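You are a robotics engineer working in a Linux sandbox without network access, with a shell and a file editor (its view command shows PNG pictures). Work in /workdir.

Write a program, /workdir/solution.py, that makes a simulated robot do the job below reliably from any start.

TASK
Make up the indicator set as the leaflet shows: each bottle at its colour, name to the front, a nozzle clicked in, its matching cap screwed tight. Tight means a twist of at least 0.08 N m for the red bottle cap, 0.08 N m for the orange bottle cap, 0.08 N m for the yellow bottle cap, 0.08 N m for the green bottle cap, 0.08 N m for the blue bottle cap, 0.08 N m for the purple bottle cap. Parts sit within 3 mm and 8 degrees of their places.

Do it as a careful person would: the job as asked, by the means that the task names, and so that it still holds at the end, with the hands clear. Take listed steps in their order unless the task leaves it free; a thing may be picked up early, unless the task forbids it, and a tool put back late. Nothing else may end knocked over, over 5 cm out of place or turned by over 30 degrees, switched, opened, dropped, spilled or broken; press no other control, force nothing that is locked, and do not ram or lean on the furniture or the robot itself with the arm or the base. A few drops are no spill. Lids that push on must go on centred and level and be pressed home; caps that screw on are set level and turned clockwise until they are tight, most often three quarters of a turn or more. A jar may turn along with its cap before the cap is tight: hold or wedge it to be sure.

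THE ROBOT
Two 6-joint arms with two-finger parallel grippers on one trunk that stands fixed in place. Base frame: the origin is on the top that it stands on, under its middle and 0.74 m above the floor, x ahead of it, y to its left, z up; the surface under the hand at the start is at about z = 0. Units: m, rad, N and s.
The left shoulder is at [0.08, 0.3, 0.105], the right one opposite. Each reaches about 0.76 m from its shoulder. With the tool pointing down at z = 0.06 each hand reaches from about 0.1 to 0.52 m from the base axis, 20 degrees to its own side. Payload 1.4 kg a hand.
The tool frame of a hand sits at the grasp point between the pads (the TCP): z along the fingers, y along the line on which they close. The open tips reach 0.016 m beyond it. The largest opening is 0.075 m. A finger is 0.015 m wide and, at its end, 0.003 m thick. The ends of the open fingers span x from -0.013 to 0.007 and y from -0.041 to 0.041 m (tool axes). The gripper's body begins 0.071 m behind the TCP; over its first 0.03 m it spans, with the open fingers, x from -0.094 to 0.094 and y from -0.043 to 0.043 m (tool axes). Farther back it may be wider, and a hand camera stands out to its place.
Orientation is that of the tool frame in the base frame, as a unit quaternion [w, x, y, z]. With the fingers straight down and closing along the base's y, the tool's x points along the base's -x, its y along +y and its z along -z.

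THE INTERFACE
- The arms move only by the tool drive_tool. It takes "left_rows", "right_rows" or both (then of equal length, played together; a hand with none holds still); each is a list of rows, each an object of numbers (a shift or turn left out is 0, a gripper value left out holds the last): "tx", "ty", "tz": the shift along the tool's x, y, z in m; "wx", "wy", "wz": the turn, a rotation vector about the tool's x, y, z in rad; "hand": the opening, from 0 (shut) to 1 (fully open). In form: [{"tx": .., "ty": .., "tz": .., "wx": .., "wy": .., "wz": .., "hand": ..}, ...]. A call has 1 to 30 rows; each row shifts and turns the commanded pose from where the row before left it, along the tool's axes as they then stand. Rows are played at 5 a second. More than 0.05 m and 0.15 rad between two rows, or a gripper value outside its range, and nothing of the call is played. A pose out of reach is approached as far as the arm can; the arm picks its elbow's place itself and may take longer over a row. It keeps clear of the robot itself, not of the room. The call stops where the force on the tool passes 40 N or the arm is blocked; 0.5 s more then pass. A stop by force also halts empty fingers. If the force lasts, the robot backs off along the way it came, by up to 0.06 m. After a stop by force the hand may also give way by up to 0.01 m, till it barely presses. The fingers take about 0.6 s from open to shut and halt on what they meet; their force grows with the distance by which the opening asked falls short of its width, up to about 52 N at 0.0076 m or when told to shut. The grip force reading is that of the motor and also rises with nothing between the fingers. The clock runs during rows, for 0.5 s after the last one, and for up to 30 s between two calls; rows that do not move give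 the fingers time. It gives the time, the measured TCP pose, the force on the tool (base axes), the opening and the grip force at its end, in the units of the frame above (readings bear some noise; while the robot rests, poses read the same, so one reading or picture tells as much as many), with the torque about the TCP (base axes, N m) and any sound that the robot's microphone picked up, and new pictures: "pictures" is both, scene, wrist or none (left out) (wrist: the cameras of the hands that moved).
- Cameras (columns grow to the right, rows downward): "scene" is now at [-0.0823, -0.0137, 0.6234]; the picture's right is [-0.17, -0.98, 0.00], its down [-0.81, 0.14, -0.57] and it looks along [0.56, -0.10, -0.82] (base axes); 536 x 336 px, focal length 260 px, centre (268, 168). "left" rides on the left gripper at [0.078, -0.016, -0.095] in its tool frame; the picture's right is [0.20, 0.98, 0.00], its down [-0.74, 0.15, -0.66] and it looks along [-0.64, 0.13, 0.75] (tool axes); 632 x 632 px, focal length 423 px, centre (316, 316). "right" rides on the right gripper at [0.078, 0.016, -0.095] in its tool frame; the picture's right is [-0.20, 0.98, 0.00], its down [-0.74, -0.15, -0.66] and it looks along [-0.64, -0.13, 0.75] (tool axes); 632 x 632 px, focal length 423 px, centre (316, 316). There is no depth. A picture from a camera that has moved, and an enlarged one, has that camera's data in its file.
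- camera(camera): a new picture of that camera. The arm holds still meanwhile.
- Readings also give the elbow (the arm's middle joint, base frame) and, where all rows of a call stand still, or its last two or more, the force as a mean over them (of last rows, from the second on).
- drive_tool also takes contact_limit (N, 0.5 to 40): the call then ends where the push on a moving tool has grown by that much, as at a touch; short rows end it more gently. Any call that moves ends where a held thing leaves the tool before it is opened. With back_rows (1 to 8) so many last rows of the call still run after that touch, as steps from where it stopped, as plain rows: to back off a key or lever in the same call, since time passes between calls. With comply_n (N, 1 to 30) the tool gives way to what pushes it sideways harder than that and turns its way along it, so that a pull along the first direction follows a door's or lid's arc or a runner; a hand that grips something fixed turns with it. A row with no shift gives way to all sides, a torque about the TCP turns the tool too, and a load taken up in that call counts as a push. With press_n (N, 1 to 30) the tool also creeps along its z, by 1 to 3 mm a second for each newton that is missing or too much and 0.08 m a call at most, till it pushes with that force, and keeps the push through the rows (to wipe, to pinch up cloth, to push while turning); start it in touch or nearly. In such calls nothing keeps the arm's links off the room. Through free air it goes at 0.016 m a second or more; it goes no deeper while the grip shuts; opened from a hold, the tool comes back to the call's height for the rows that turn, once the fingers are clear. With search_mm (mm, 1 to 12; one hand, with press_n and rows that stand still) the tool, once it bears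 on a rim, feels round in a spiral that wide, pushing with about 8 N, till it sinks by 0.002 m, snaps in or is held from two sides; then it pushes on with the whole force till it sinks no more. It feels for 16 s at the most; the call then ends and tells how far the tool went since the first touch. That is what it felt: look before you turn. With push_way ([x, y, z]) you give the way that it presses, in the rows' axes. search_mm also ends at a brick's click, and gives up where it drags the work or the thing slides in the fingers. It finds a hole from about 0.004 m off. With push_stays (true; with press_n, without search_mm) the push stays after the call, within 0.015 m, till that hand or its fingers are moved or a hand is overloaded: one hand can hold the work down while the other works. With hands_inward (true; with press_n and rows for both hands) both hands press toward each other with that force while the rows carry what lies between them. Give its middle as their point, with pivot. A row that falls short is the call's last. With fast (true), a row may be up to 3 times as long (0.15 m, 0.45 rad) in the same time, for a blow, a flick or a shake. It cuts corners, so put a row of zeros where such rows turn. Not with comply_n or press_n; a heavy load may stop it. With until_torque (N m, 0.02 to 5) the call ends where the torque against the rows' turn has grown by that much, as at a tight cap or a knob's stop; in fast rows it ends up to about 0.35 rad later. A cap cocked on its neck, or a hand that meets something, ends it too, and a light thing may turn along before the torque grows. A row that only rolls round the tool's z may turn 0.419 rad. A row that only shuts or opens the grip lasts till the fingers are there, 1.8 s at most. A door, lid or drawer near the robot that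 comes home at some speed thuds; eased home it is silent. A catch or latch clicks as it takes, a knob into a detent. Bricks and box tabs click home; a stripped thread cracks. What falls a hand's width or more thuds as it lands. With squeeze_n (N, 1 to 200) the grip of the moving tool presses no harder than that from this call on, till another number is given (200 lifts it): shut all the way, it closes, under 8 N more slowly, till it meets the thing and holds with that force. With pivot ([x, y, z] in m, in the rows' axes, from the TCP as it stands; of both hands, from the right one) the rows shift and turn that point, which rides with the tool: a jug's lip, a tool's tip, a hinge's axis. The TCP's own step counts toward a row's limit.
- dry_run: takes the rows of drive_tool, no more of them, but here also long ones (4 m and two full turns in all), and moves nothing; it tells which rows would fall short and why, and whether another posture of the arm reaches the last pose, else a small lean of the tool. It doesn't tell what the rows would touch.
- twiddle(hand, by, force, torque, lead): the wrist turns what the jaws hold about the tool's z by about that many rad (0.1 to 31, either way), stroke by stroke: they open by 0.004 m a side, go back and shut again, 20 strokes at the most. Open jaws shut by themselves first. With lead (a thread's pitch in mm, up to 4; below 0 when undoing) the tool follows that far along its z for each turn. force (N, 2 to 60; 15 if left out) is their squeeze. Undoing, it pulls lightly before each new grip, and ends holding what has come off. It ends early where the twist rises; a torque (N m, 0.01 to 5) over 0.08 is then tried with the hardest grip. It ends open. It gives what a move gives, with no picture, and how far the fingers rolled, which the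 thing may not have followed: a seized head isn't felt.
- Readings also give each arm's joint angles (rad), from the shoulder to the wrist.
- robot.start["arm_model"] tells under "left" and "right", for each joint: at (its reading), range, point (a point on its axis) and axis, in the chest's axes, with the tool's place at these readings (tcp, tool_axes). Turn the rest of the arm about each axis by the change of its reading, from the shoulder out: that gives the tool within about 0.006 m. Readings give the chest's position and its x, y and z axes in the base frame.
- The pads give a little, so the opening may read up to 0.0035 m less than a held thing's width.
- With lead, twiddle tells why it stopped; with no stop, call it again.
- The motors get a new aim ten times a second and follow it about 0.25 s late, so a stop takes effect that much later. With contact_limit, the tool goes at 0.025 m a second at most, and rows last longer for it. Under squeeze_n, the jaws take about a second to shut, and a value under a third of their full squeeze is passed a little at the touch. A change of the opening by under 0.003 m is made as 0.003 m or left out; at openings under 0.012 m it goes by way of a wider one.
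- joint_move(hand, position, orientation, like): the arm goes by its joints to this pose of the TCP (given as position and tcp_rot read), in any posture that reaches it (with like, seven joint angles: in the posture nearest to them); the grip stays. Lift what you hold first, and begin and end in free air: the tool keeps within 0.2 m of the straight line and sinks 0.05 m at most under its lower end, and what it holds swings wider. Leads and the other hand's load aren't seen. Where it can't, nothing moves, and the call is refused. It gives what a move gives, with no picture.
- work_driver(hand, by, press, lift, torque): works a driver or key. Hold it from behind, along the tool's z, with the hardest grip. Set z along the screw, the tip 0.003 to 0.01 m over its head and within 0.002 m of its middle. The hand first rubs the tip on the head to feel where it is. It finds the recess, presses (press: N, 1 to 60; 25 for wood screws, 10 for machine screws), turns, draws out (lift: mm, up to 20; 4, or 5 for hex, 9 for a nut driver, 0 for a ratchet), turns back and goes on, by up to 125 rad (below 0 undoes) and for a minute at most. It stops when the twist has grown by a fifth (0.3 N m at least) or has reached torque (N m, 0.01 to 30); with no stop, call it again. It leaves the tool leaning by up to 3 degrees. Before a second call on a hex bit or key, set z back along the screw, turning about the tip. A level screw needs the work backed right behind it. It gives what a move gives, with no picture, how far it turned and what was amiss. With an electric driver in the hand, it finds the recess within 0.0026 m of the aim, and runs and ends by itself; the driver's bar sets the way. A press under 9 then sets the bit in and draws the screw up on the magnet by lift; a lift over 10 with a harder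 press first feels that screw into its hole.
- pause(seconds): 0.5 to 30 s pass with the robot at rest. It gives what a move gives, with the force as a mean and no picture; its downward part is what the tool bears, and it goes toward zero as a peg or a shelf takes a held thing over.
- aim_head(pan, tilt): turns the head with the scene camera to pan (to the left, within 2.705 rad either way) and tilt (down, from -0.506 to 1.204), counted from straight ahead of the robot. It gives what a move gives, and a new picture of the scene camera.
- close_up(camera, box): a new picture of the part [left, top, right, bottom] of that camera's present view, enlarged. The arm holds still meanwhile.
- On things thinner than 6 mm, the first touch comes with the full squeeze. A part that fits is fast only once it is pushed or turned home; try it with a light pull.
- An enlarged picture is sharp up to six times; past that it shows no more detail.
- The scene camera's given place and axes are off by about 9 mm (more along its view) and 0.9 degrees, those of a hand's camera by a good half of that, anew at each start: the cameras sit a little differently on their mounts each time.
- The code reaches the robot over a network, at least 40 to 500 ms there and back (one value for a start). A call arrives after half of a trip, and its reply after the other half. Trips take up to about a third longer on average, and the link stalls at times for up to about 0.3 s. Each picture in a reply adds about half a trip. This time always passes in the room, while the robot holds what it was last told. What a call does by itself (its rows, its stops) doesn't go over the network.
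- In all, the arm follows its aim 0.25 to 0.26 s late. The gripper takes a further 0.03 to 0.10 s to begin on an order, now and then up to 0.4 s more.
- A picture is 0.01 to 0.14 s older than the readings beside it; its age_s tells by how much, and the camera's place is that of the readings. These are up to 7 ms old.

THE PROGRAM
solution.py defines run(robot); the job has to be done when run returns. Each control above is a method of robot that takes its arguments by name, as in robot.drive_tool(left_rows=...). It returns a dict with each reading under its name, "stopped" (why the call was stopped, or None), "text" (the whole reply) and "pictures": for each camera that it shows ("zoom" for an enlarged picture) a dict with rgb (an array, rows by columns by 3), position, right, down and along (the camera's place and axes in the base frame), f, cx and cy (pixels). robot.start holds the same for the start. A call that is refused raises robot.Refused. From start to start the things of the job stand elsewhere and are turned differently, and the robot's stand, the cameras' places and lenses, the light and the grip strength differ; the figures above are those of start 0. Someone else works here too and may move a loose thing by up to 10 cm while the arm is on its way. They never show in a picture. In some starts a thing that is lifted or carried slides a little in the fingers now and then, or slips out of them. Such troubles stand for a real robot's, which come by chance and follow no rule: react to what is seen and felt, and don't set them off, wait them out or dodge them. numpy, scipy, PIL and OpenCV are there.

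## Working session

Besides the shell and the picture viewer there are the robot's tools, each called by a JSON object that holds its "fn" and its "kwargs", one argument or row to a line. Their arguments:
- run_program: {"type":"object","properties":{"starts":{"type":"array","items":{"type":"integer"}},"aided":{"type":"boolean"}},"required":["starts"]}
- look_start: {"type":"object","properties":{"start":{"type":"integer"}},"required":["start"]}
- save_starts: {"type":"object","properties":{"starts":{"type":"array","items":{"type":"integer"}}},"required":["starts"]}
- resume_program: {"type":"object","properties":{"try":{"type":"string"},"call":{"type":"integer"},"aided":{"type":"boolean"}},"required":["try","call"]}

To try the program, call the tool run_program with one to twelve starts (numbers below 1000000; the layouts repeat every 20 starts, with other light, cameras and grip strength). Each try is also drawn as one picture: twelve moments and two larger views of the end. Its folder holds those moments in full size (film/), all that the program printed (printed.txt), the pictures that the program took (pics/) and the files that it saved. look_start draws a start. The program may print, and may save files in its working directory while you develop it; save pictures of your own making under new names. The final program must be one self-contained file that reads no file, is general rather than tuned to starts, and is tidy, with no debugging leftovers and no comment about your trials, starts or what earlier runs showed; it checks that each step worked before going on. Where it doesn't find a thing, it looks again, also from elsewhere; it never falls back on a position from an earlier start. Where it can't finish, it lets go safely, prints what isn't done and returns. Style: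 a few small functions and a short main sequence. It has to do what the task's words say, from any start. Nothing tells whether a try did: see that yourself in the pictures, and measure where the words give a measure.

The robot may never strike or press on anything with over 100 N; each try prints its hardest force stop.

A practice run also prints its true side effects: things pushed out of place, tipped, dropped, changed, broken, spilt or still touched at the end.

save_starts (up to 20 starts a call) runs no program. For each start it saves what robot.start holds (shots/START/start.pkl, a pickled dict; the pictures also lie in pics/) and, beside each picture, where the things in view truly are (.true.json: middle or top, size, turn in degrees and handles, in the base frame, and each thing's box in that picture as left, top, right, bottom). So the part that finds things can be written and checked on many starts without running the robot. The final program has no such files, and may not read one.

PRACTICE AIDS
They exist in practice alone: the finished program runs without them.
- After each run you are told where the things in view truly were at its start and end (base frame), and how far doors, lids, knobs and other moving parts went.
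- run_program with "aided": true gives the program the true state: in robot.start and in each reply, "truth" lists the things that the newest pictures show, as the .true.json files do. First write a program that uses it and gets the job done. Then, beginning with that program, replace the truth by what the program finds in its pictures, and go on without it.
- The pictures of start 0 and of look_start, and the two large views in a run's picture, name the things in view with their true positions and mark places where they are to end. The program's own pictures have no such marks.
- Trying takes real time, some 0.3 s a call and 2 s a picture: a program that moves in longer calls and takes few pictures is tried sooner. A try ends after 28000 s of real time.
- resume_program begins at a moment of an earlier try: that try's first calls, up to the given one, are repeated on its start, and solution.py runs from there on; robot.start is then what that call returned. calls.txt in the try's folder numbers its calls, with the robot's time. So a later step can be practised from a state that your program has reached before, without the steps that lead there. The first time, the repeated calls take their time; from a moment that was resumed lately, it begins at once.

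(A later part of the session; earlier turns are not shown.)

```bash
cd /workdir && cat src/d_room.py src/e_arm.py
```

```text
# ---------------------------------------------------------------- the room that things and arms take

# Upright prisms as x range, y range, z range and corner radius in mm. The tops that the fingers work on
# lie a little low. The rack is screwed to the middle of its bench, so it also carries the bench's bounds.
PRISMS = {"bottle": [(-16, 16, -16, 16, 0, 58, 5), (-9, 9, -9, 9, 0, 70, 9)],
          "nozzle": [(-8, 8, -8, 8, 0, 16, 8), (-4, 4, -4, 4, 0, 31, 4)],
          "cap": [(-13, 13, -13, 13, 0, 27, 13), (-11, 11, -11, 11, 0, 40, 11)],
          "block": [(-20, 20, -135, 135, 0, 11, 0)],
          "leaflet": [(-12, 150, -220, 220, -100, 305, 0)],
          "rack": [(-48, 26, -190, 190, 0, 21, 0), (-999, 999, 575, 999, 0, 999, 0),
                   (-999, 999, -999, -640, 0, 999, 0), (450, 999, -999, 999, 0, 999, 0)],
          "pole": [(-55, 55, -55, 55, 0, 700, 55)],
          "arm foot": [(-45, 45, -45, 45, 0, 140, 45), (-48, 48, -112, 112, 0, 38, 0)],
          "parked arm": [(-60, 340, -80, 80, 125, 500, 50)]}
PART_BALLS = {"bottle": [(0, 0, 17, 19), (0, 0, 42, 20), (0, 0, 67, 11)],
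              "nozzle": [(0, 0, 5, 5), (0, 0, 12, 8), (0, 0, 26, 4)],
              "cap": [(0, 0, 12, 13), (0, 0, 30, 10)]}
FINGER_BALLS = np.array([(x, r, z, r) for z, r, low, n in [(14.7, 1.3, -5, 2), (5, 2, -13, 3), (-6, 3, -20, 3),
                                                           (-18, 4.5, -27, 4), (-32, 7.5, -34, 4), (-52, 12, -43, 3)]
                         for x in np.linspace(low, 6 - z / 20 - r, n)]) * MM
BODY_BALLS = np.array([(x, y, -86, 19) for x in (-80, -50, -20, 5) for y in (-33, 0, 33)]
                      + [(-86, y, -62, 13) for y in (-32, -11, 11, 32)] + [(-62, y, -60, 13) for y in (-32, 32)]
                      + [(40, 0, -118, 25), (-44, 0, -130, 42), (-44, 0, -170, 42)]) * MM


def balls_at(T, balls):
    """Balls (n, 4) as centre and radius, moved to the poses T."""
    centres = apply(T, balls[:, :3])
    return np.concatenate([centres, np.broadcast_to(balls[:, 3:], centres.shape[:-1] + (1,))], -1)


def hand_balls(side, opening):
    fingers = FINGER_BALLS + [0, opening / 2, 0, 0]
    camera = [0.08, -0.016 * SIDE[side], -0.1, 0.028]
    return np.vstack([fingers, fingers * [1, -1, 1, 1], BODY_BALLS, camera])


def link_balls(shoulder, elbow, wrist):
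    upper = [(0, 0, 0.185, 0.045), (0, 0, UPPER_ARM, 0.06)]
    fore = [(0, 0, z, 0.042) for z in (0.08, 0.14, 0.2)]
    joints = [(0, 0, 0, 0.045), (-0.057, 0, 0.078, 0.046), (0.01, 0, 0.065, 0.045)]
    return np.concatenate([balls_at(frame, np.array(balls))
                           for frame, balls in ((shoulder, upper), (elbow, fore), (wrist, joints))], -2)


def clearance(balls, obstacles, enough=0.05, table=True):
    """The least gap between each set of balls (..., n, 4) and the obstacles, given as kind and pose."""
    flat = balls.reshape(-1, 4)
    gaps = np.minimum(flat[:, 2] - flat[:, 3] + (3 * MM if table else enough), enough)
    low, high = (np.ascontiguousarray((flat[:, :3] + s * (flat[:, 3:] + enough)).T) for s in (-1, 1))
    for kind, pose in obstacles:
        for prism in PRISMS[kind]:
            ends = apply(pose, box(prism[0:2], prism[2:4], prism[4:6]))
            near = np.flatnonzero(((low < ends.max(0)[:, None]) & (high > ends.min(0)[:, None])).all(0))
            bounds, corner = np.reshape(prism[:6], (3, 2)) * MM, prism[6] * MM
            out = abs(apply(inv(pose), flat[near, :3]) - bounds.mean(1)) - np.ptp(bounds, axis=1) / 2
            aside = np.linalg.norm(np.maximum(out[:, :2] + corner, 0), axis=1) - corner
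            gap = np.hypot(np.maximum(aside, 0), np.maximum(out[:, 2], 0)) - flat[near, 3]
            gaps[near] = np.minimum(gaps[near], gap)
    return gaps.reshape(balls.shape[:-1]).min(-1)


# ---------------------------------------------------------------- the arms

class Failure(Exception):
    """A step has not worked out."""


class NoWay(Failure):
    """A move is not possible; nothing has moved."""


RANDOM = np.random.default_rng(0)
OPEN = 0.075
PARKED = np.array([0, -0.1, 1.6, 1.45, 0, 0])
CRUISE = BOTTLE_TOP + 0.012
YAW_PLAY = 0.14 * DEG
# What the readings miss: each joint's zero, the foot's pose, the joints' give per m of lever, the wrist's play.
USUAL_ERRORS = np.r_[np.zeros(10), -0.5 * DEG, 0, [0.028] * 4, [0.15 * DEG] * 2]
ERROR_SPREAD = np.r_[[2.5 * DEG] * 6, 0.015, 0.015, 0.006, [0.4 * DEG] * 3, [0.005] * 4, [0.1 * DEG] * 2]


def sag(side, q, errors):
    """How far the arm's weight turns each joint beyond its reading."""
    *links, hand, _ = arm_frames(side, q)
    middle = at(hand @ shift(0.001, 0, 0.06))
    axes = [F[..., :3, 1] for F in links] + [(hand @ turn(2, -q[..., 5]))[..., :3, 0]]
    levers = np.stack([(np.cross(Z, middle - at(F)) * a).sum(-1) for F, a in zip(links + [hand], axes)], -1)
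    angles = np.zeros(q.shape)
    angles[..., 1:5] = errors[12:16] * levers
    angles[..., 3:5] += errors[16:] * np.tanh(levers[..., 2:] / 0.003)
    return angles


def true_frames(side, q, errors):
    q = q + errors[:6]
    return [twist(errors[6:12]) @ F for F in arm_frames(side, q + sag(side, q, errors))]


def grown(balls):
    """The corners of cubes round the balls (n, 4)."""
    return balls[:, None, :3] + balls[:, None, 3:] * box([-1, 1], [-1, 1], [-1, 1]) / MM


class Arm:
    """One arm: where its tool truly is, what it holds, and its moves."""

    def __init__(self, bench, side):
        self.bench, self.side = bench, side
        self.errors, self.sightings, self.correction = USUAL_ERRORS, [], np.eye(4)
        self.mount = nominal_mount(side)
        self.q, self.play = np.zeros(6), 0.0
        self.load, self.hold = None, None  # the part in the fingers, and its pose in the tool frame
        self.shut = False
        self.shunned = []  # postures in which a step has failed

    def take_readings(self, reply):
        self.reading = shift(*reply[self.side + "_position"])
        self.reading[:3, :3] = Rotation.from_quat(np.roll(reply[self.side + "_tcp_rot"], -1)).as_matrix()
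        before, self.q = self.q, inverse(self.side, self.reading)
        self.play = np.clip(self.play + self.q[0] - before[0], -YAW_PLAY, YAW_PLAY)
        self.opening = reply[self.side + "_gripper_width"]
        if self.load:
            self.load.pose = self.tool @ self.hold

    @property
    def joints(self):
        return self.q - self.play * np.eye(6)[0]

    @property
    def tool(self):
        return self.correction @ true_frames(self.side, self.joints, self.errors)[-1]

    @property
    def doubt(self):
        """How far the tool may be from where it is taken to be."""
        return max(0.045 * 0.6 ** len(self.sightings), 0.003)

    def joints_for(self, T):
        q = inverse(self.side, inv(twist(self.errors[6:12])) @ T)
        return q - self.errors[:6] - sag(self.side, q, self.errors)

    def calibrate(self, tool, covariance):
        """Refit the arm's errors, now that the tool is seen to be at this pose."""
        noise = covariance + spread(0.4, 0.2) ** 2
        self.sightings.append((self.joints, tool, np.linalg.cholesky(inv(noise)).T))
        qs, tools, weights = map(np.array, zip(*self.sightings))

        def misses(x):
            model = true_frames(self.side, qs, USUAL_ERRORS + ERROR_SPREAD * x)[-1]
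            return np.r_[(weights @ untwist(inv(tools) @ model)[..., None]).ravel(), x]

        x = least_squares(misses, (self.errors - USUAL_ERRORS) / ERROR_SPREAD, loss="soft_l1", f_scale=2).x
        self.errors, self.correction = USUAL_ERRORS + ERROR_SPREAD * x, np.eye(4)
        self.correction = tool @ inv(self.tool)
        if self.load:
            self.load.pose = tool @ self.hold

    def balls(self, q, opening, laden=False):
        *links, _, tool = true_frames(self.side, q, self.errors)
        balls = [balls_at(tool, hand_balls(self.side, opening)), link_balls(*links)]
        if laden and self.load:
            balls.append(balls_at(tool @ self.hold, np.array(PART_BALLS[self.load.kind]) * MM))
        return np.concatenate(balls, -2)

    def bodies(self):
        """What this arm hides from the other cameras."""
        hand = box([-98, 105], [-55, 55], [-150, -60]), box([-60, 12], [-55, 55], [-60, 18])
        links = grown(link_balls(*true_frames(self.side, self.q, self.errors)[:3]))
        foot = apply(arm_base(self.side), box([-50, 50], [-50, 50], [0, 140]))
        return [apply(self.tool, part) for part in hand] + [np.vstack([foot, links[0]]), *links]

    def drive(self, poses, opening=None, **options):
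        """Play the rows that take the tool, as it is read, through the poses."""
        poses = np.concatenate([[self.reading], poses])
        steps = untwist(inv(poses[:-1]) @ poses[1:]).round(6).tolist()
        rows = [dict(zip(("tx", "ty", "tz", "wx", "wy", "wz"), step)) for step in steps]
        if opening is not None and not self.load:
            rows[0]["hand"], self.shut = min(opening / OPEN, 1), opening == 0
        reply = self.bench.call("drive_tool", **{self.side + "_rows": rows}, **options)
        if self.load and self.opening < 2 * MM:
            part, self.load = self.load, None
            part.lose()
            raise Failure(f"the {part} has slipped out of the fingers")
        if "robot's body" in reply["text"] and "until_torque" not in options:
            raise Failure(f"the {self.side} arm has come too near to the robot's body")
        return reply

    def rest(self, rows=1, **options):
        return self.drive([self.reading] * rows, **options)

    def swing(self, goal, opening=None):
        """Move the joints evenly to the goal."""
        rows = np.inf
        while rows > 30:
            path = forward(self.side, np.linspace(self.q, goal, 21))
            steps = np.linalg.norm(untwist(inv(path[:-1]) @ path[1:]).reshape(-1, 2, 3), axis=2)
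            rows = int(20 * (steps / [0.04, 0.14]).max()) + 1
            reply = self.drive(forward(self.side, np.linspace(self.q, goal, rows + 1)[1:31]), opening)
            if reply["stopped"]:
                raise Failure(f"the {self.side} arm was stopped on its way: {reply['stopped']}")

    def reading_for(self, T):
        q = self.q + self.joints_for(T) - self.joints_for(self.tool)
        if joint_room(q) < -0.02:
            raise NoWay(f"the {self.side} arm cannot reach that far")
        return forward(self.side, q)

    def slide(self, T, speed=0.1, **options):
        """Move the tool straight to the true pose T."""
        d = untwist(inv(self.reading) @ self.reading_for(T))
        rows = min(int(max(np.linalg.norm(d[:3]) / (0.2 * speed), np.linalg.norm(d[3:]) / 0.1)) + 1, 30)
        return self.drive([self.reading @ twist(d * (k + 1) / rows) for k in range(rows)], **options)

    def settle(self, T, tolerance):
        """Bring the tool to T against the joints' friction, but not against what may be in the way."""
        told = at(self.tool)
        for _ in range(6):
            miss, off = untwist(inv(self.tool) @ T), at(T) - at(self.tool)
            there = np.linalg.norm(off * [1, 1, 0.6]) < tolerance and np.linalg.norm(miss[3:]) < 1.2 * DEG
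            if there or np.linalg.norm(told - at(self.tool)) > 0.009:
                return
            told = told + 0.85 * off
            self.slide(self.tool @ twist(0.85 * miss))

    def pressing(self, force):
        """The options of a call that pushes straight down with this force."""
        way = unit(at(inv(self.reading) @ self.reading_for(shift(z=-0.005) @ self.tool)))
        return dict(press_n=force, push_way=way.round(4).tolist())

    def gaps(self, q, opening, obstacles, enough=0.05, laden=False):
        """For each posture, the least gap to the obstacles, and between the hand and its own upper arm."""
        shoulder, *_, tool = arm_frames(self.side, q)
        hand = balls_at(inv(shoulder) @ tool, hand_balls(self.side, opening + 0.024))
        own = np.minimum(np.linalg.norm(np.minimum(hand[..., :3], [1, 1, 0]), axis=-1) - 0.02,
                         np.linalg.norm(hand[..., :3], axis=-1) - 0.034) - hand[..., 3]
        return np.minimum(clearance(self.balls(q, opening, laden), obstacles, enough), own.min(-1))

    def is_clear(self, route, opening, obstacles, margin):
        """Whether a route of postures keeps its distance, and stays above bottle height away from its ends."""
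        path = np.vstack([np.linspace(a, b, int(abs(b - a).max() / 0.04) + 2) for a, b in zip(route, route[1:])])
        balls = self.balls(path, opening, laden=True)
        lowest, place = (balls[..., 2] - balls[..., 3]).min(1), balls[:, 0, :2]
        floor = np.min([lowest[i] - 0.008 + 0.7 * np.linalg.norm(place - place[i], axis=1) for i in (0, -1)], 0)
        if (lowest < np.minimum(floor, CRUISE)).any():
            return False
        gaps = self.gaps(path, opening, obstacles, laden=True)
        return gaps.min() > min(margin, gaps[0] - MM, gaps[-1] - MM)

    def routes(self, goal, count=500):
        """Routes to the goal by way of higher postures, the shortest first."""
        ends = np.array([self.q, goal])
        high = np.where([1, 0, 0, 0, 0, 1], ends, PARKED + [0, 0, -0.25, 0, 0, 0])
        high = high + (high[::-1] - high) * RANDOM.uniform(0, 1, (count, 2, 6)) ** 3
        vias = ends + (high - ends) * RANDOM.uniform(0, 1, (count, 2, 1)) ** 1.5
        vias = np.clip(vias + RANDOM.normal(0, 0.05, vias.shape), JOINT_LOW + 0.05, JOINT_HIGH - 0.05)
        routes = [ends] + [np.insert(ends, 1, via if k % 3 == 2 else via[k % 3], 0) for k, via in enumerate(vias)]
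        return sorted(routes, key=lambda r: np.linalg.norm(np.diff(r, axis=0), axis=1).sum() + 0.3 * len(r))

    def travel(self, goal, opening=None):
        """Go to the posture goal through free air, once the other arm is parked."""
        for other in self.bench.arms:
            if other is not self and goal is not PARKED:
                other.park()
        obstacles, width = self.bench.obstacles(self), max(self.opening, opening or 0)
        for route in self.routes(goal):
            if self.is_clear(route, width, obstacles, 0.01 + self.doubt):
                self.correction = np.eye(4)
                for posture in route[1:]:
                    self.swing(posture, opening)
                return
        raise NoWay(f"there is no clear way for the {self.side} arm")

    def park(self):
        if abs(self.q - PARKED).max() > 0.1:
            self.travel(PARKED)

    def effort(self, tools, opening, obstacles, margin):
        """How awkward each of the tool poses is; infinite out of reach or within the margin of anything."""
        cost = np.full(tools.shape[:-2], np.inf)
        slant = np.pi - lean(tools)
        possible = (slant < 63 * DEG) & (abs(tools[..., 2, 1]) < 0.12)
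        q = self.joints_for(tools[possible])
        room, gaps = joint_room(q), np.zeros(len(q))
        reserve = min(margin, 0.008)
        reached = (room > 0.02 + 6 * reserve) & (q[:, 2] > JOINT_LOW[2] + 35 * reserve)
        gaps[reached] = self.gaps(q[reached], opening, obstacles, margin + 0.012)
        terms = slant[possible] * (0.7 + slant[possible]) + 3 * np.maximum(0.2 - room, 0) + 0.1 * abs(q[:, 5]) \
            + 0.4 * q[:, 1] + 3 * np.maximum(0.9 - q[:, 2], 0) + 60 * (margin + 0.012 - gaps) \
            + sum(ramp(-np.linalg.norm(q - posture, axis=1), -0.6, -0.3) for posture in self.shunned)
        cost[possible] = np.where(gaps > margin, terms, np.inf)
        return cost

    def look(self):
        """A view from this hand's camera; where it shows the rack, the arm is calibrated on it."""
        picture = self.rest(pictures="wrist")["pictures"][self.side]
        hidden = [apply(self.tool, piece.corners) for piece in finger_pieces(self.opening)]
        hidden.append(apply(self.tool, box([-100, 16], [-55, 55], [-100, -63])))
        hidden += [body for arm in self.bench.arms if arm is not self for body in arm.bodies()]
        view = View(picture, self.tool @ self.mount).without(hidden, 4)
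        self.bench.sight_rack(self, view)
        view.pose = self.tool @ self.mount
        return view

    def viewpoints(self, point, distances=(0.22, 0.26, 0.3)):
        """Tool poses from which the camera sees the point past the fingers, with their costs."""
        bearing, slant, distance = np.reshape(np.meshgrid(np.arange(24) * 15 * DEG, np.arange(-1, 4) * 10 * DEG,
                                                          distances), (3, -1))
        aimed = at(self.mount) + distance[:, None] * [-np.sin(28 * DEG), 0, np.cos(28 * DEG)]
        tools = shift(*point) @ turn(2, bearing) @ turn(1, -slant) @ DOWN @ shift(*-aimed.T)
        cost = self.effort(tools, OPEN, self.bench.obstacles(self), 0.012 + self.doubt)
        return tools, np.where(at(tools)[:, 2] > CRUISE + 0.025 + self.doubt, cost, np.inf)
```

```bash
cd /workdir && cat src/f_bench.py src/g_look.py
```

```text
# ---------------------------------------------------------------- the bench and the things on it

@dataclass(eq=False)
class Thing:
    kind: str
    colour: str = None
    pose: np.ndarray = None  # None while its place is not known
    last_seen: np.ndarray = None
    sharpness: float = 0.0  # pixels per m in the picture that gave the pose
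    placed: bool = False  # at its place in the set
    done: bool = False  # and there for good: clicked in or screwed tight
    tries: int = 0
    turned: float = 0.0  # how far a cap has been screwed on
    searched: bool = False  # looked for everywhere in vain
    faces: np.ndarray = field(default_factory=lambda: np.zeros(4))  # the evidence for a bottle's name on each

    def __str__(self):
        return " ".join(filter(None, (self.colour, self.kind)))

    def lose(self):
        if self.pose is not None:
            self.last_seen, self.pose, self.searched = at(self.pose) * [1, 1, 0], None, False
        self.placed = self.done = False

    def weigh_faces(self, evidence):
        """Take in more evidence for a bottle's name on each face, and turn its pose to suit the likeliest."""
        faces = 0.7 * self.faces + evidence
        self.pose, self.faces = self.pose @ turn(2, faces.argmax() * np.pi / 2), np.roll(faces, -faces.argmax())

    def pieces(self, sunk=False):
        return shape(self.kind, self.colour)[sunk and self.kind in ("bottle", "nozzle"):]

    def bodies(self):
        if self.kind == "rack":
            return [apply(self.pose, box([-50, 28], [-198, 198], [0, 22]))]
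        return [apply(self.pose, piece.corners) for piece in self.pieces()]

    def middle(self, pose=None):
        return at((self.pose if pose is None else pose) @ shift(z=HEIGHT.get(self.kind, 0) / 2))


def standing(T):
    return lean(T) < 45 * DEG


def is_sunk(T):
    """Whether a part at T stands in a hole."""
    return bool(standing(T) and T[2, 3] > 2 * MM)


def lying(kind, x, y, bearing):
    """The pose of a part on its side, with its middle over (x, y)."""
    return shift(x, y, WIDTH[kind] / 2) @ turn(2, bearing) @ turn(1, np.pi / 2) @ shift(z=-HEIGHT[kind] / 2)


def attitudes(kind, x, y):
    """The poses in which a thing may rest round a point of the table."""
    bearings = np.arange(0, 360, {"block": 4, "bottle": 15}.get(kind, 20)) * DEG
    upright = shift(x, y) @ turn(2, bearings[:{"block": 45, "bottle": 6}.get(kind, 1)])
    return list(upright) + (list(lying(kind, x, y, bearings)) if kind in WIDTH else [])


def blobs(view, thing):
    """The points of the table over which the view shows a patch of the thing's colour."""
    if thing.kind == "nozzle":
        size = int(0.03 * view.f / view.pose[2, 3]) | 1
        mask = cv2.morphologyEx(view.feature("light"), cv2.MORPH_TOPHAT, np.ones((size, size))) > 1
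    else:
        mask = view.feature(max(thing.pieces(), key=lambda piece: piece.weight).feature) > 0.5
    mask = cv2.morphologyEx((mask * view.open).astype(np.uint8), cv2.MORPH_OPEN, np.ones((3, 3)))
    _, _, stats, centres = cv2.connectedComponentsWithStats(mask)
    points = view.on_level(centres[1:], min(HEIGHT.get(thing.kind, 0.03) / 2, 0.035))
    areas = stats[1:, 4] * (np.linalg.norm(points - at(view.pose), axis=1) / view.f) ** 2
    least = {"block": 2000, "nozzle": 60}.get(thing.kind, 150) * MM ** 2
    return [points[i] for i in np.argsort(-areas) if areas[i] > least]


def on_faces(view, T, heights):
    """For each face of a bottle at T, the pixels at these heights (mm) that the view shows well."""
    for F in T @ turn(2, np.arange(4) * np.pi / 2):
        points = apply(F, box([-16], np.linspace(-9, 9, 7), heights))
        facing = unit(at(view.pose) - points.mean(0)) @ -F[:3, 0]
        uv = view.project(points)
        yield uv[(sample(view.open, uv) > 0.99) & (facing > max(0.2, 300 / view.pixels_per_m(F)))]


def read_faces(view, T):
    """For each face of a bottle at T: above 0 where the view shows the name on it, below where it shows none."""
    pale = [sample(view.feature("hsv"), uv)[:, 1] < 0.33 for uv in on_faces(view, T, np.linspace(28, 43, 6))]
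    return np.array([np.clip((p.mean() - 0.35) / 0.3, -1, 1) * len(p) / 42 if len(p) > 20 else 0 for p in pale])


def wears(view, T, colour):
    """Whether a bottle at T shows a sleeve of this colour."""
    uv = np.vstack(list(on_faces(view, T, [21, 23, 30, 36, 42, 48])))
    vivid = sample(view.feature("hsv"), uv)[:, 1] > 0.33
    return vivid.sum() > 4 and sample(view.feature(colour), uv[vivid]).mean() > 0.5


class Bench:
    """The robot, and what is known of the things before it."""

    def __init__(self, robot):
        self.robot = robot
        self.arms = [Arm(self, side) for side in SIDE]
        for arm in self.arms:
            arm.take_readings(robot.start)
        self.rack, self.leaflet, self.block = Thing("rack", done=True), Thing("leaflet"), Thing("block")
        self.bottles = [Thing("bottle", colour) for colour in COLOURS]
        self.caps = [Thing("cap", colour) for colour in COLOURS]
        self.nozzles = [Thing("nozzle") for _ in COLOURS]
        self.parts = self.bottles + self.caps + self.nozzles
        self.things = [self.rack, self.leaflet, self.block] + self.parts
        self.overview, self.head_correction = robot.start["pictures"]["scene"], np.eye(4)
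        self.clicks = 0

    def call(self, control, **arguments):
        try:
            reply = getattr(self.robot, control)(**arguments)
        except self.robot.Refused as refusal:
            raise Failure(f"the robot refused a call: {refusal}") from refusal
        if "left_position" in reply:
            for arm in self.arms:
                arm.take_readings(reply)
        self.clicks += any(sound in str(reply.get("heard")) for sound in ("snap", "click"))
        return reply

    def loose(self):
        held = [arm.load for arm in self.arms]
        return [thing for thing in [self.block] + self.parts if not thing.placed and thing not in held]

    def obstacles(self, arm, besides=None):
        held = [other.load for other in self.arms]
        return [(t.kind, t.pose) for t in self.things if t.pose is not None and t is not besides and t not in held] \
            + [("pole", np.eye(4))] + [("arm foot", arm_base(side)) for side in SIDE] \
            + [("parked arm", arm_base(other.side)) for other in self.arms if arm not in (other, None)]

    def place(self, kind, i):
        """Where a part is to end, at the rack's i-th colour."""
        return self.rack.pose @ shift(0, (2.5 - i) * SOCKET_PITCH, SOCKET_FLOOR + SEAT[kind])

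    def seats(self, kind):
        """The poses in which a loose part may sit in a hole or on a neck."""
        free = [i for i in range(6) if kind in WIDTH and self.bottles[i].placed != (kind == "bottle")]
        seats = [self.place(kind, i) @ shift(z=RESTING[kind]) for i in free]
        if kind == "nozzle" and self.block.pose is not None:
            seats[:0] = self.block.pose @ shift(0, (2.5 - np.arange(6)) * HOLE_PITCH, BLOCK_TOP - STEM)
        return seats

    def on_bench(self, point):
        x, y, _ = at(inv(self.rack.pose) @ shift(*point))
        return point[0] > 0.03 and x < 0.45 and abs(y) < 0.6

    def head_view(self, picture):
        view = View(picture, picture_pose(picture) @ self.head_correction)
        return view.without([body for arm in self.arms for body in arm.bodies()])

    def view_of(self, thing, T, view):
        """The view without what stands before this thing at T."""
        eye, middle = at(view.pose), thing.middle(T)
        far = np.linalg.norm(middle - eye) - 0.006 if thing.kind in WIDTH else np.inf
        before = [part for part in self.parts if part.pose is not None and np.linalg.norm(part.middle() - eye) < far]
        ahead = np.array([[[*middle[:2], 0, 0]], [[*(middle + 5 * MM * unit(eye - middle))[:2], 0, 0]]])
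        for slab in (self.rack, self.block):
            if slab.pose is not None and T[2, 3] < 0.02:
                gaps = clearance(ahead, [(slab.kind, slab.pose)], 0.1, table=False)
                before += [slab] * int(0 < gaps[1] < gaps[0])
        return view.without([body for other in before if other is not thing for body in other.bodies()])

    def sight_rack(self, arm, view):
        """Calibrate an arm on the rack, if its camera's view shows enough of it."""
        pieces, T, doubt, tool = self.rack.pieces(), self.rack.pose, arm.doubt, arm.tool
        view = self.view_of(self.rack, T, view)
        tags = view.project(apply(T, np.array([piece.corners.mean(0) for piece in pieces[:6]])))
        if sample(view.open, tags).sum() < 1.5 or view.pixels_per_m(T) < 900:
            return
        shifts, turns = doubt / MM / 2, doubt / MM / 8
        if doubt > 0.004:
            poses = [T @ turn(2, a * turns * DEG) @ shift(z=z * doubt) for a in np.linspace(-1.5, 1.5, 7)
                     for z in (-0.4, 0, 0.4)]
            T, _ = search(pieces[:6], poses, view, doubt * 1.3, 0.004)
            T = fit(pieces[:6], T, [view], spread_in(tool, T, 8, 4), 8 * MM).pose
            shifts, turns = 8, 4
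        found = fit(pieces, T, [view], spread_in(tool, T, shifts, turns), 3 * MM)
        if found.score > 0.55 and found.shown > 0.12:
            S = spread(shifts, turns)
            arm.calibrate(self.rack.pose @ inv(found.pose) @ tool, S @ inv(found.information + np.eye(6)) @ S)

    def trace(self, thing, view, poses, radius):
        """Fit a thing that rests in one of the poses, within the radius. The camera's height may be off."""
        view, pieces = self.view_of(thing, poses[0], view), thing.pieces(is_sunk(poses[0]))
        step = np.clip(radius / 5, 1.5 * MM, 3 * MM if thing.kind == "nozzle" else 5 * MM)
        fits = []
        for group in filter(None, ([T for T in poses if standing(T)], [T for T in poses if not standing(T)])):
            T, _ = search(pieces, group, view, radius, step)
            middle = thing.middle(T)
            sight = (middle - at(view.pose)) / (middle - at(view.pose))[2]
            if view.pixels_per_m(T) > 1800:
                T, _ = search(pieces, shift(*np.outer(sight, [0, -0.005, 0.005])) @ T, view, 1.5 * step, step / 2)
            found = fit(pieces, T, [view], spread_in(shift(*thing.middle(T)), T, [5, 5, 3], [0, 0, 12]), 1.5 * step)
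            found.pose = shift(*sight * (middle - thing.middle(found.pose))[2]) @ found.pose
            fits.append(found)
        return max(fits, key=lambda found: found.score)

    def note(self, thing, view, found):
        """Take over a fitted pose, unless a much sharper picture has given nearly the same."""
        sharpness = view.pixels_per_m(found.pose) * found.shown
        moved = np.inf if thing.pose is None else apart(thing.pose, found.pose)
        if moved > 0.02:
            thing.faces = np.zeros(4)
        if moved > 0.008 or sharpness > 0.7 * thing.sharpness:
            thing.pose, thing.sharpness = found.pose, sharpness
        if thing.kind == "bottle":
            thing.weigh_faces(read_faces(self.view_of(thing, found.pose, view), found.pose))
        for other in self.loose():
            if other.pose is not None and other is not thing and self.block not in (thing, other) \
                    and np.linalg.norm((other.middle() - thing.middle())[:2]) < WIDTH[thing.kind] * 0.75:
                other.lose()

    def confirm(self, thing, view):
        """Whether the view shows the thing at its place. One that plainly is not there is lost."""
        if thing.pose is None or view.pixels_per_m(thing.pose) < 800 \
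                or not sample(view.open, view.project(np.vstack(thing.bodies() + [thing.middle()]))).any():
            return False
        found = self.trace(thing, view, [thing.pose], 0.012)
        if found.score > 0.6 and found.shown > 0.4:
            self.note(thing, view, found)
            return True
        if found.score < 0.35 and found.shown > 0.8 and view.pixels_per_m(thing.pose) > 0.6 * thing.sharpness:
            thing.lose()
        return False

    def detect(self, thing, view):
        """Look for a thing wherever the view shows nothing known that is as large as it."""
        known = [t for t in self.things if t is not thing and t.pose is not None
                 and (t.placed or WIDTH.get(t.kind, 1) >= WIDTH.get(thing.kind, 1))]
        spots = blobs(view.without([body for t in known for body in t.bodies()], 5), thing)
        radius = {"block": 0.05, "bottle": 0.024}.get(thing.kind, 0.012)
        places = [(attitudes(thing.kind, *spot[:2]), radius) for spot in spots if self.on_bench(spot)
                  and (thing.pose is None or np.linalg.norm(spot - thing.middle()) < 0.15)][:4]
        places[:0] = [([T], 0.004) for T in self.seats(thing.kind)
                      if all(apart(T, t.pose) > 0.015 or t.kind != thing.kind for t in known)]
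        for poses, radius in places:
            if view.pixels_per_m(poses[0]) > 800:
                found = self.trace(thing, view, poses, radius)
                if thing is self.block:  # its long edges leave it free to slide
                    found = self.trace(thing, view, found.pose @ shift(y=np.arange(-0.12, 0.121, 0.008)), 0.005)
                if found.score > (0.8 if thing.kind == "cap" else 0.68) and found.shown > 0.45 \
                        and found.score * found.shown > 0.42 \
                        and (thing.kind != "bottle" or wears(view, found.pose, thing.colour)):
                    thing.lose()
                    self.note(thing, view, found)
                    return True
        return False

    def observe(self, view):
        """Bring the loose things' places up to date. Gives those that the view shows."""
        seen = [thing for thing in self.loose() if self.confirm(thing, view)]
        for thing in self.loose():
            if thing not in seen and (thing.pose is None or thing.kind != "nozzle"):
                if self.detect(thing, view):
                    seen.append(thing)
                elif thing.kind == "nozzle":
                    break
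        return [thing for thing in seen if thing.pose is not None]


# ---------------------------------------------------------------- looking round

def look_from(arm, tools, costs):
    """Look from the cheapest of the tool poses that the arm can get to."""
    for i in np.argsort(costs)[:4]:
        if np.isfinite(costs[i]):
            with suppress(NoWay):
                arm.travel(arm.joints_for(tools[i]), OPEN)
                return arm.look()
    raise NoWay(f"the {arm.side} arm finds no place to look from")


def look_at(bench, point, liking=lambda eyes: RANDOM.uniform(0, 0.6, len(eyes))):
    """Look at a point with the better placed hand; liking rates the ways from the point to the camera."""
    offers = []
    for arm in bench.arms:
        tools, costs = arm.viewpoints(point)
        eyes = at(tools @ arm.mount) - point
        way = np.linalg.norm(arm.joints_for(tools) - arm.q, axis=1)
        costs = costs + 3 * np.linalg.norm(eyes, axis=1) + 0.2 * np.nan_to_num(way) - liking(unit(eyes))
        offers.append((arm, tools, costs + RANDOM.uniform(0, 0.1, len(costs))))
    return look_from(*min(offers, key=lambda offer: offer[2].min()))


def zoom_on(bench, corners):
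    """An enlarged view of the scene camera that takes in the corners; None if they are out of its picture."""
    for arm in bench.arms:
        arm.park()
    size = np.array(bench.overview["rgb"].shape[1::-1])
    uv = View(bench.overview, picture_pose(bench.overview) @ bench.head_correction).project(corners)
    low, high = np.clip(uv.min(0), 0, size).astype(int), np.clip(uv.max(0), 0, size).astype(int)
    if (high - low).min() > 20:
        reply = bench.call("close_up", camera="scene", box=[*low.tolist(), *high.tolist()])
        return bench.head_view(reply["pictures"]["zoom"])


def views_of_bench(bench, likely_place):
    """Views over the whole bench, nearest to the likely place first: from the head, then twice from the hands."""
    def nearest_first(xs, ys):
        spots = [at(bench.rack.pose @ shift(x, y)) for x in xs for y in ys]
        while spots:
            yield spots.pop(np.argmin([np.linalg.norm(spot - likely_place()) for spot in spots]))

    for spot in nearest_first((-0.08, 0.13), (-0.3, 0, 0.3)):
        view = zoom_on(bench, spot + box([-130, 130], [-175, 175], [0, 60]))
        if view:
            yield view
    for _ in range(2):
        for spot in nearest_first((-0.1, 0.04, 0.18), np.arange(-0.45, 0.46, 0.15)):
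            with suppress(NoWay):
                yield look_at(bench, spot)


def survey(bench, kinds):
    """Look round until the places of the loose things of these kinds are known, or there is nowhere left to look."""
    def missing():
        return [thing for thing in bench.loose() if thing.kind in kinds and thing.pose is None and not thing.searched]

    def likely_place():
        thing = missing()[0]
        side = {"bottle": 0.35, "cap": -0.4}.get(thing.kind, 0)
        return at(bench.rack.pose @ shift(0.05, side)) if thing.last_seen is None else thing.last_seen

    for _ in range(2):
        if missing() and missing()[0].last_seen is not None:
            with suppress(NoWay):
                bench.observe(look_at(bench, likely_place()))
    views = views_of_bench(bench, likely_place)
    while missing() and (view := next(views, None)):
        bench.observe(view)
    for thing in missing():
        thing.searched = True


def find_rack(bench):
    """Find the rack with the scene camera, turning the head if need be, and correct that camera's pose on it."""
    pieces = bench.rack.pieces()
    for pan in (0, 0.35, -0.35, None):
        view = View(bench.overview, picture_pose(bench.overview))
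        T, _ = search(pieces[:6], [shift(0.25, -0.05) @ turn(2, a * DEG) for a in range(-8, 9, 4)], view, 0.22, 0.007)
        T = fit(pieces[:6], T, [view], spread([10, 10, 0], [0, 0, 3]), 10 * MM).pose
        found = fit(pieces, T, [view], spread_in(view.pose, T, 6, 0.6), 4 * MM)
        if found.score > 0.6:
            bench.rack.pose, bench.head_correction = T, inv(view.pose) @ T @ inv(found.pose) @ view.pose
            return
        if pan is not None:
            bench.overview = bench.call("aim_head", pan=pan, tilt=0.95)["pictures"]["scene"]
    raise Failure("the rack is not to be seen")


def find_leaflet(bench):
    view, pieces = bench.head_view(bench.overview), bench.leaflet.pieces()
    poses = [bench.rack.pose @ shift(0.2, y) @ turn(2, a * DEG) @ LEAFLET_LEAN
             for a in range(-20, 21, 4) for y in (-0.1, 0.1)]
    T, _ = search(pieces, poses, view, 0.13, 0.008)
    bench.leaflet.pose = fit(pieces, T, [view], spread_in(shift(*at(T)), T, [10, 10, 2], [0, 0.3, 3]), 10 * MM).pose


def find_mount(arm):
    """Raise an arm to its parked posture, and learn where its camera sits from the fingers in its pictures."""
    pictures = [arm.bench.robot.start["pictures"][arm.side]]
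    arm.swing(np.minimum(arm.q + [0, -0.1, 0, 0.1, 0, 0], JOINT_HIGH - 0.05))
    for roll in (0, 0.8, -0.8):
        arm.swing(PARKED + [0, 0, 0, 0, 0, roll], OPEN)
        pictures.append(arm.rest(pictures="wrist")["pictures"][arm.side])
        found = fit_mount(arm.side, pictures[-2:], arm.opening)
        if found.score > 0.6:
            arm.mount = found.pose
            return
    raise Failure(f"the {arm.side} hand's camera does not see its fingers")


def calibrate(bench, arm):
    """Learn what an arm's readings miss, from views of the rack."""
    near = min((at(bench.place("bottle", i)) for i in range(1, 5)), key=lambda p: abs(p[1] - 0.08 * SIDE[arm.side]))
    for roll, slant, along in [(0, 10, 0), (50, 0, 0), (95, 15, 0), (10, 30, 0.1), (-50, 0, 0), (-95, 15, 0.03),
                               (-20, 0, 0.05), (30, 20, 0), (0, 0, 0), (-40, 20, 0), (70, 10, 0.05)]:
        tools, costs = arm.viewpoints(near - [0.02, along * SIDE[arm.side], -0.02])
        off = abs(arm.joints_for(tools)[:, 5] - roll * DEG) + abs(np.pi - lean(tools) - slant * DEG)
        with suppress(NoWay):
            look_from(arm, tools, 0.3 * costs + np.nan_to_num(off))
        if len(arm.sightings) >= 7:
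            break
    if len(arm.sightings) < 4:
        raise Failure(f"the {arm.side} hand's camera does not see the rack well enough")


def get_ready(bench):
    find_rack(bench)
    find_leaflet(bench)
    for arm in bench.arms:
        find_mount(arm)
    for view in itertools.islice(views_of_bench(bench, lambda: at(bench.rack.pose)), 6):
        bench.observe(view)
    for arm in bench.arms[::-1]:
        calibrate(bench, arm)
```

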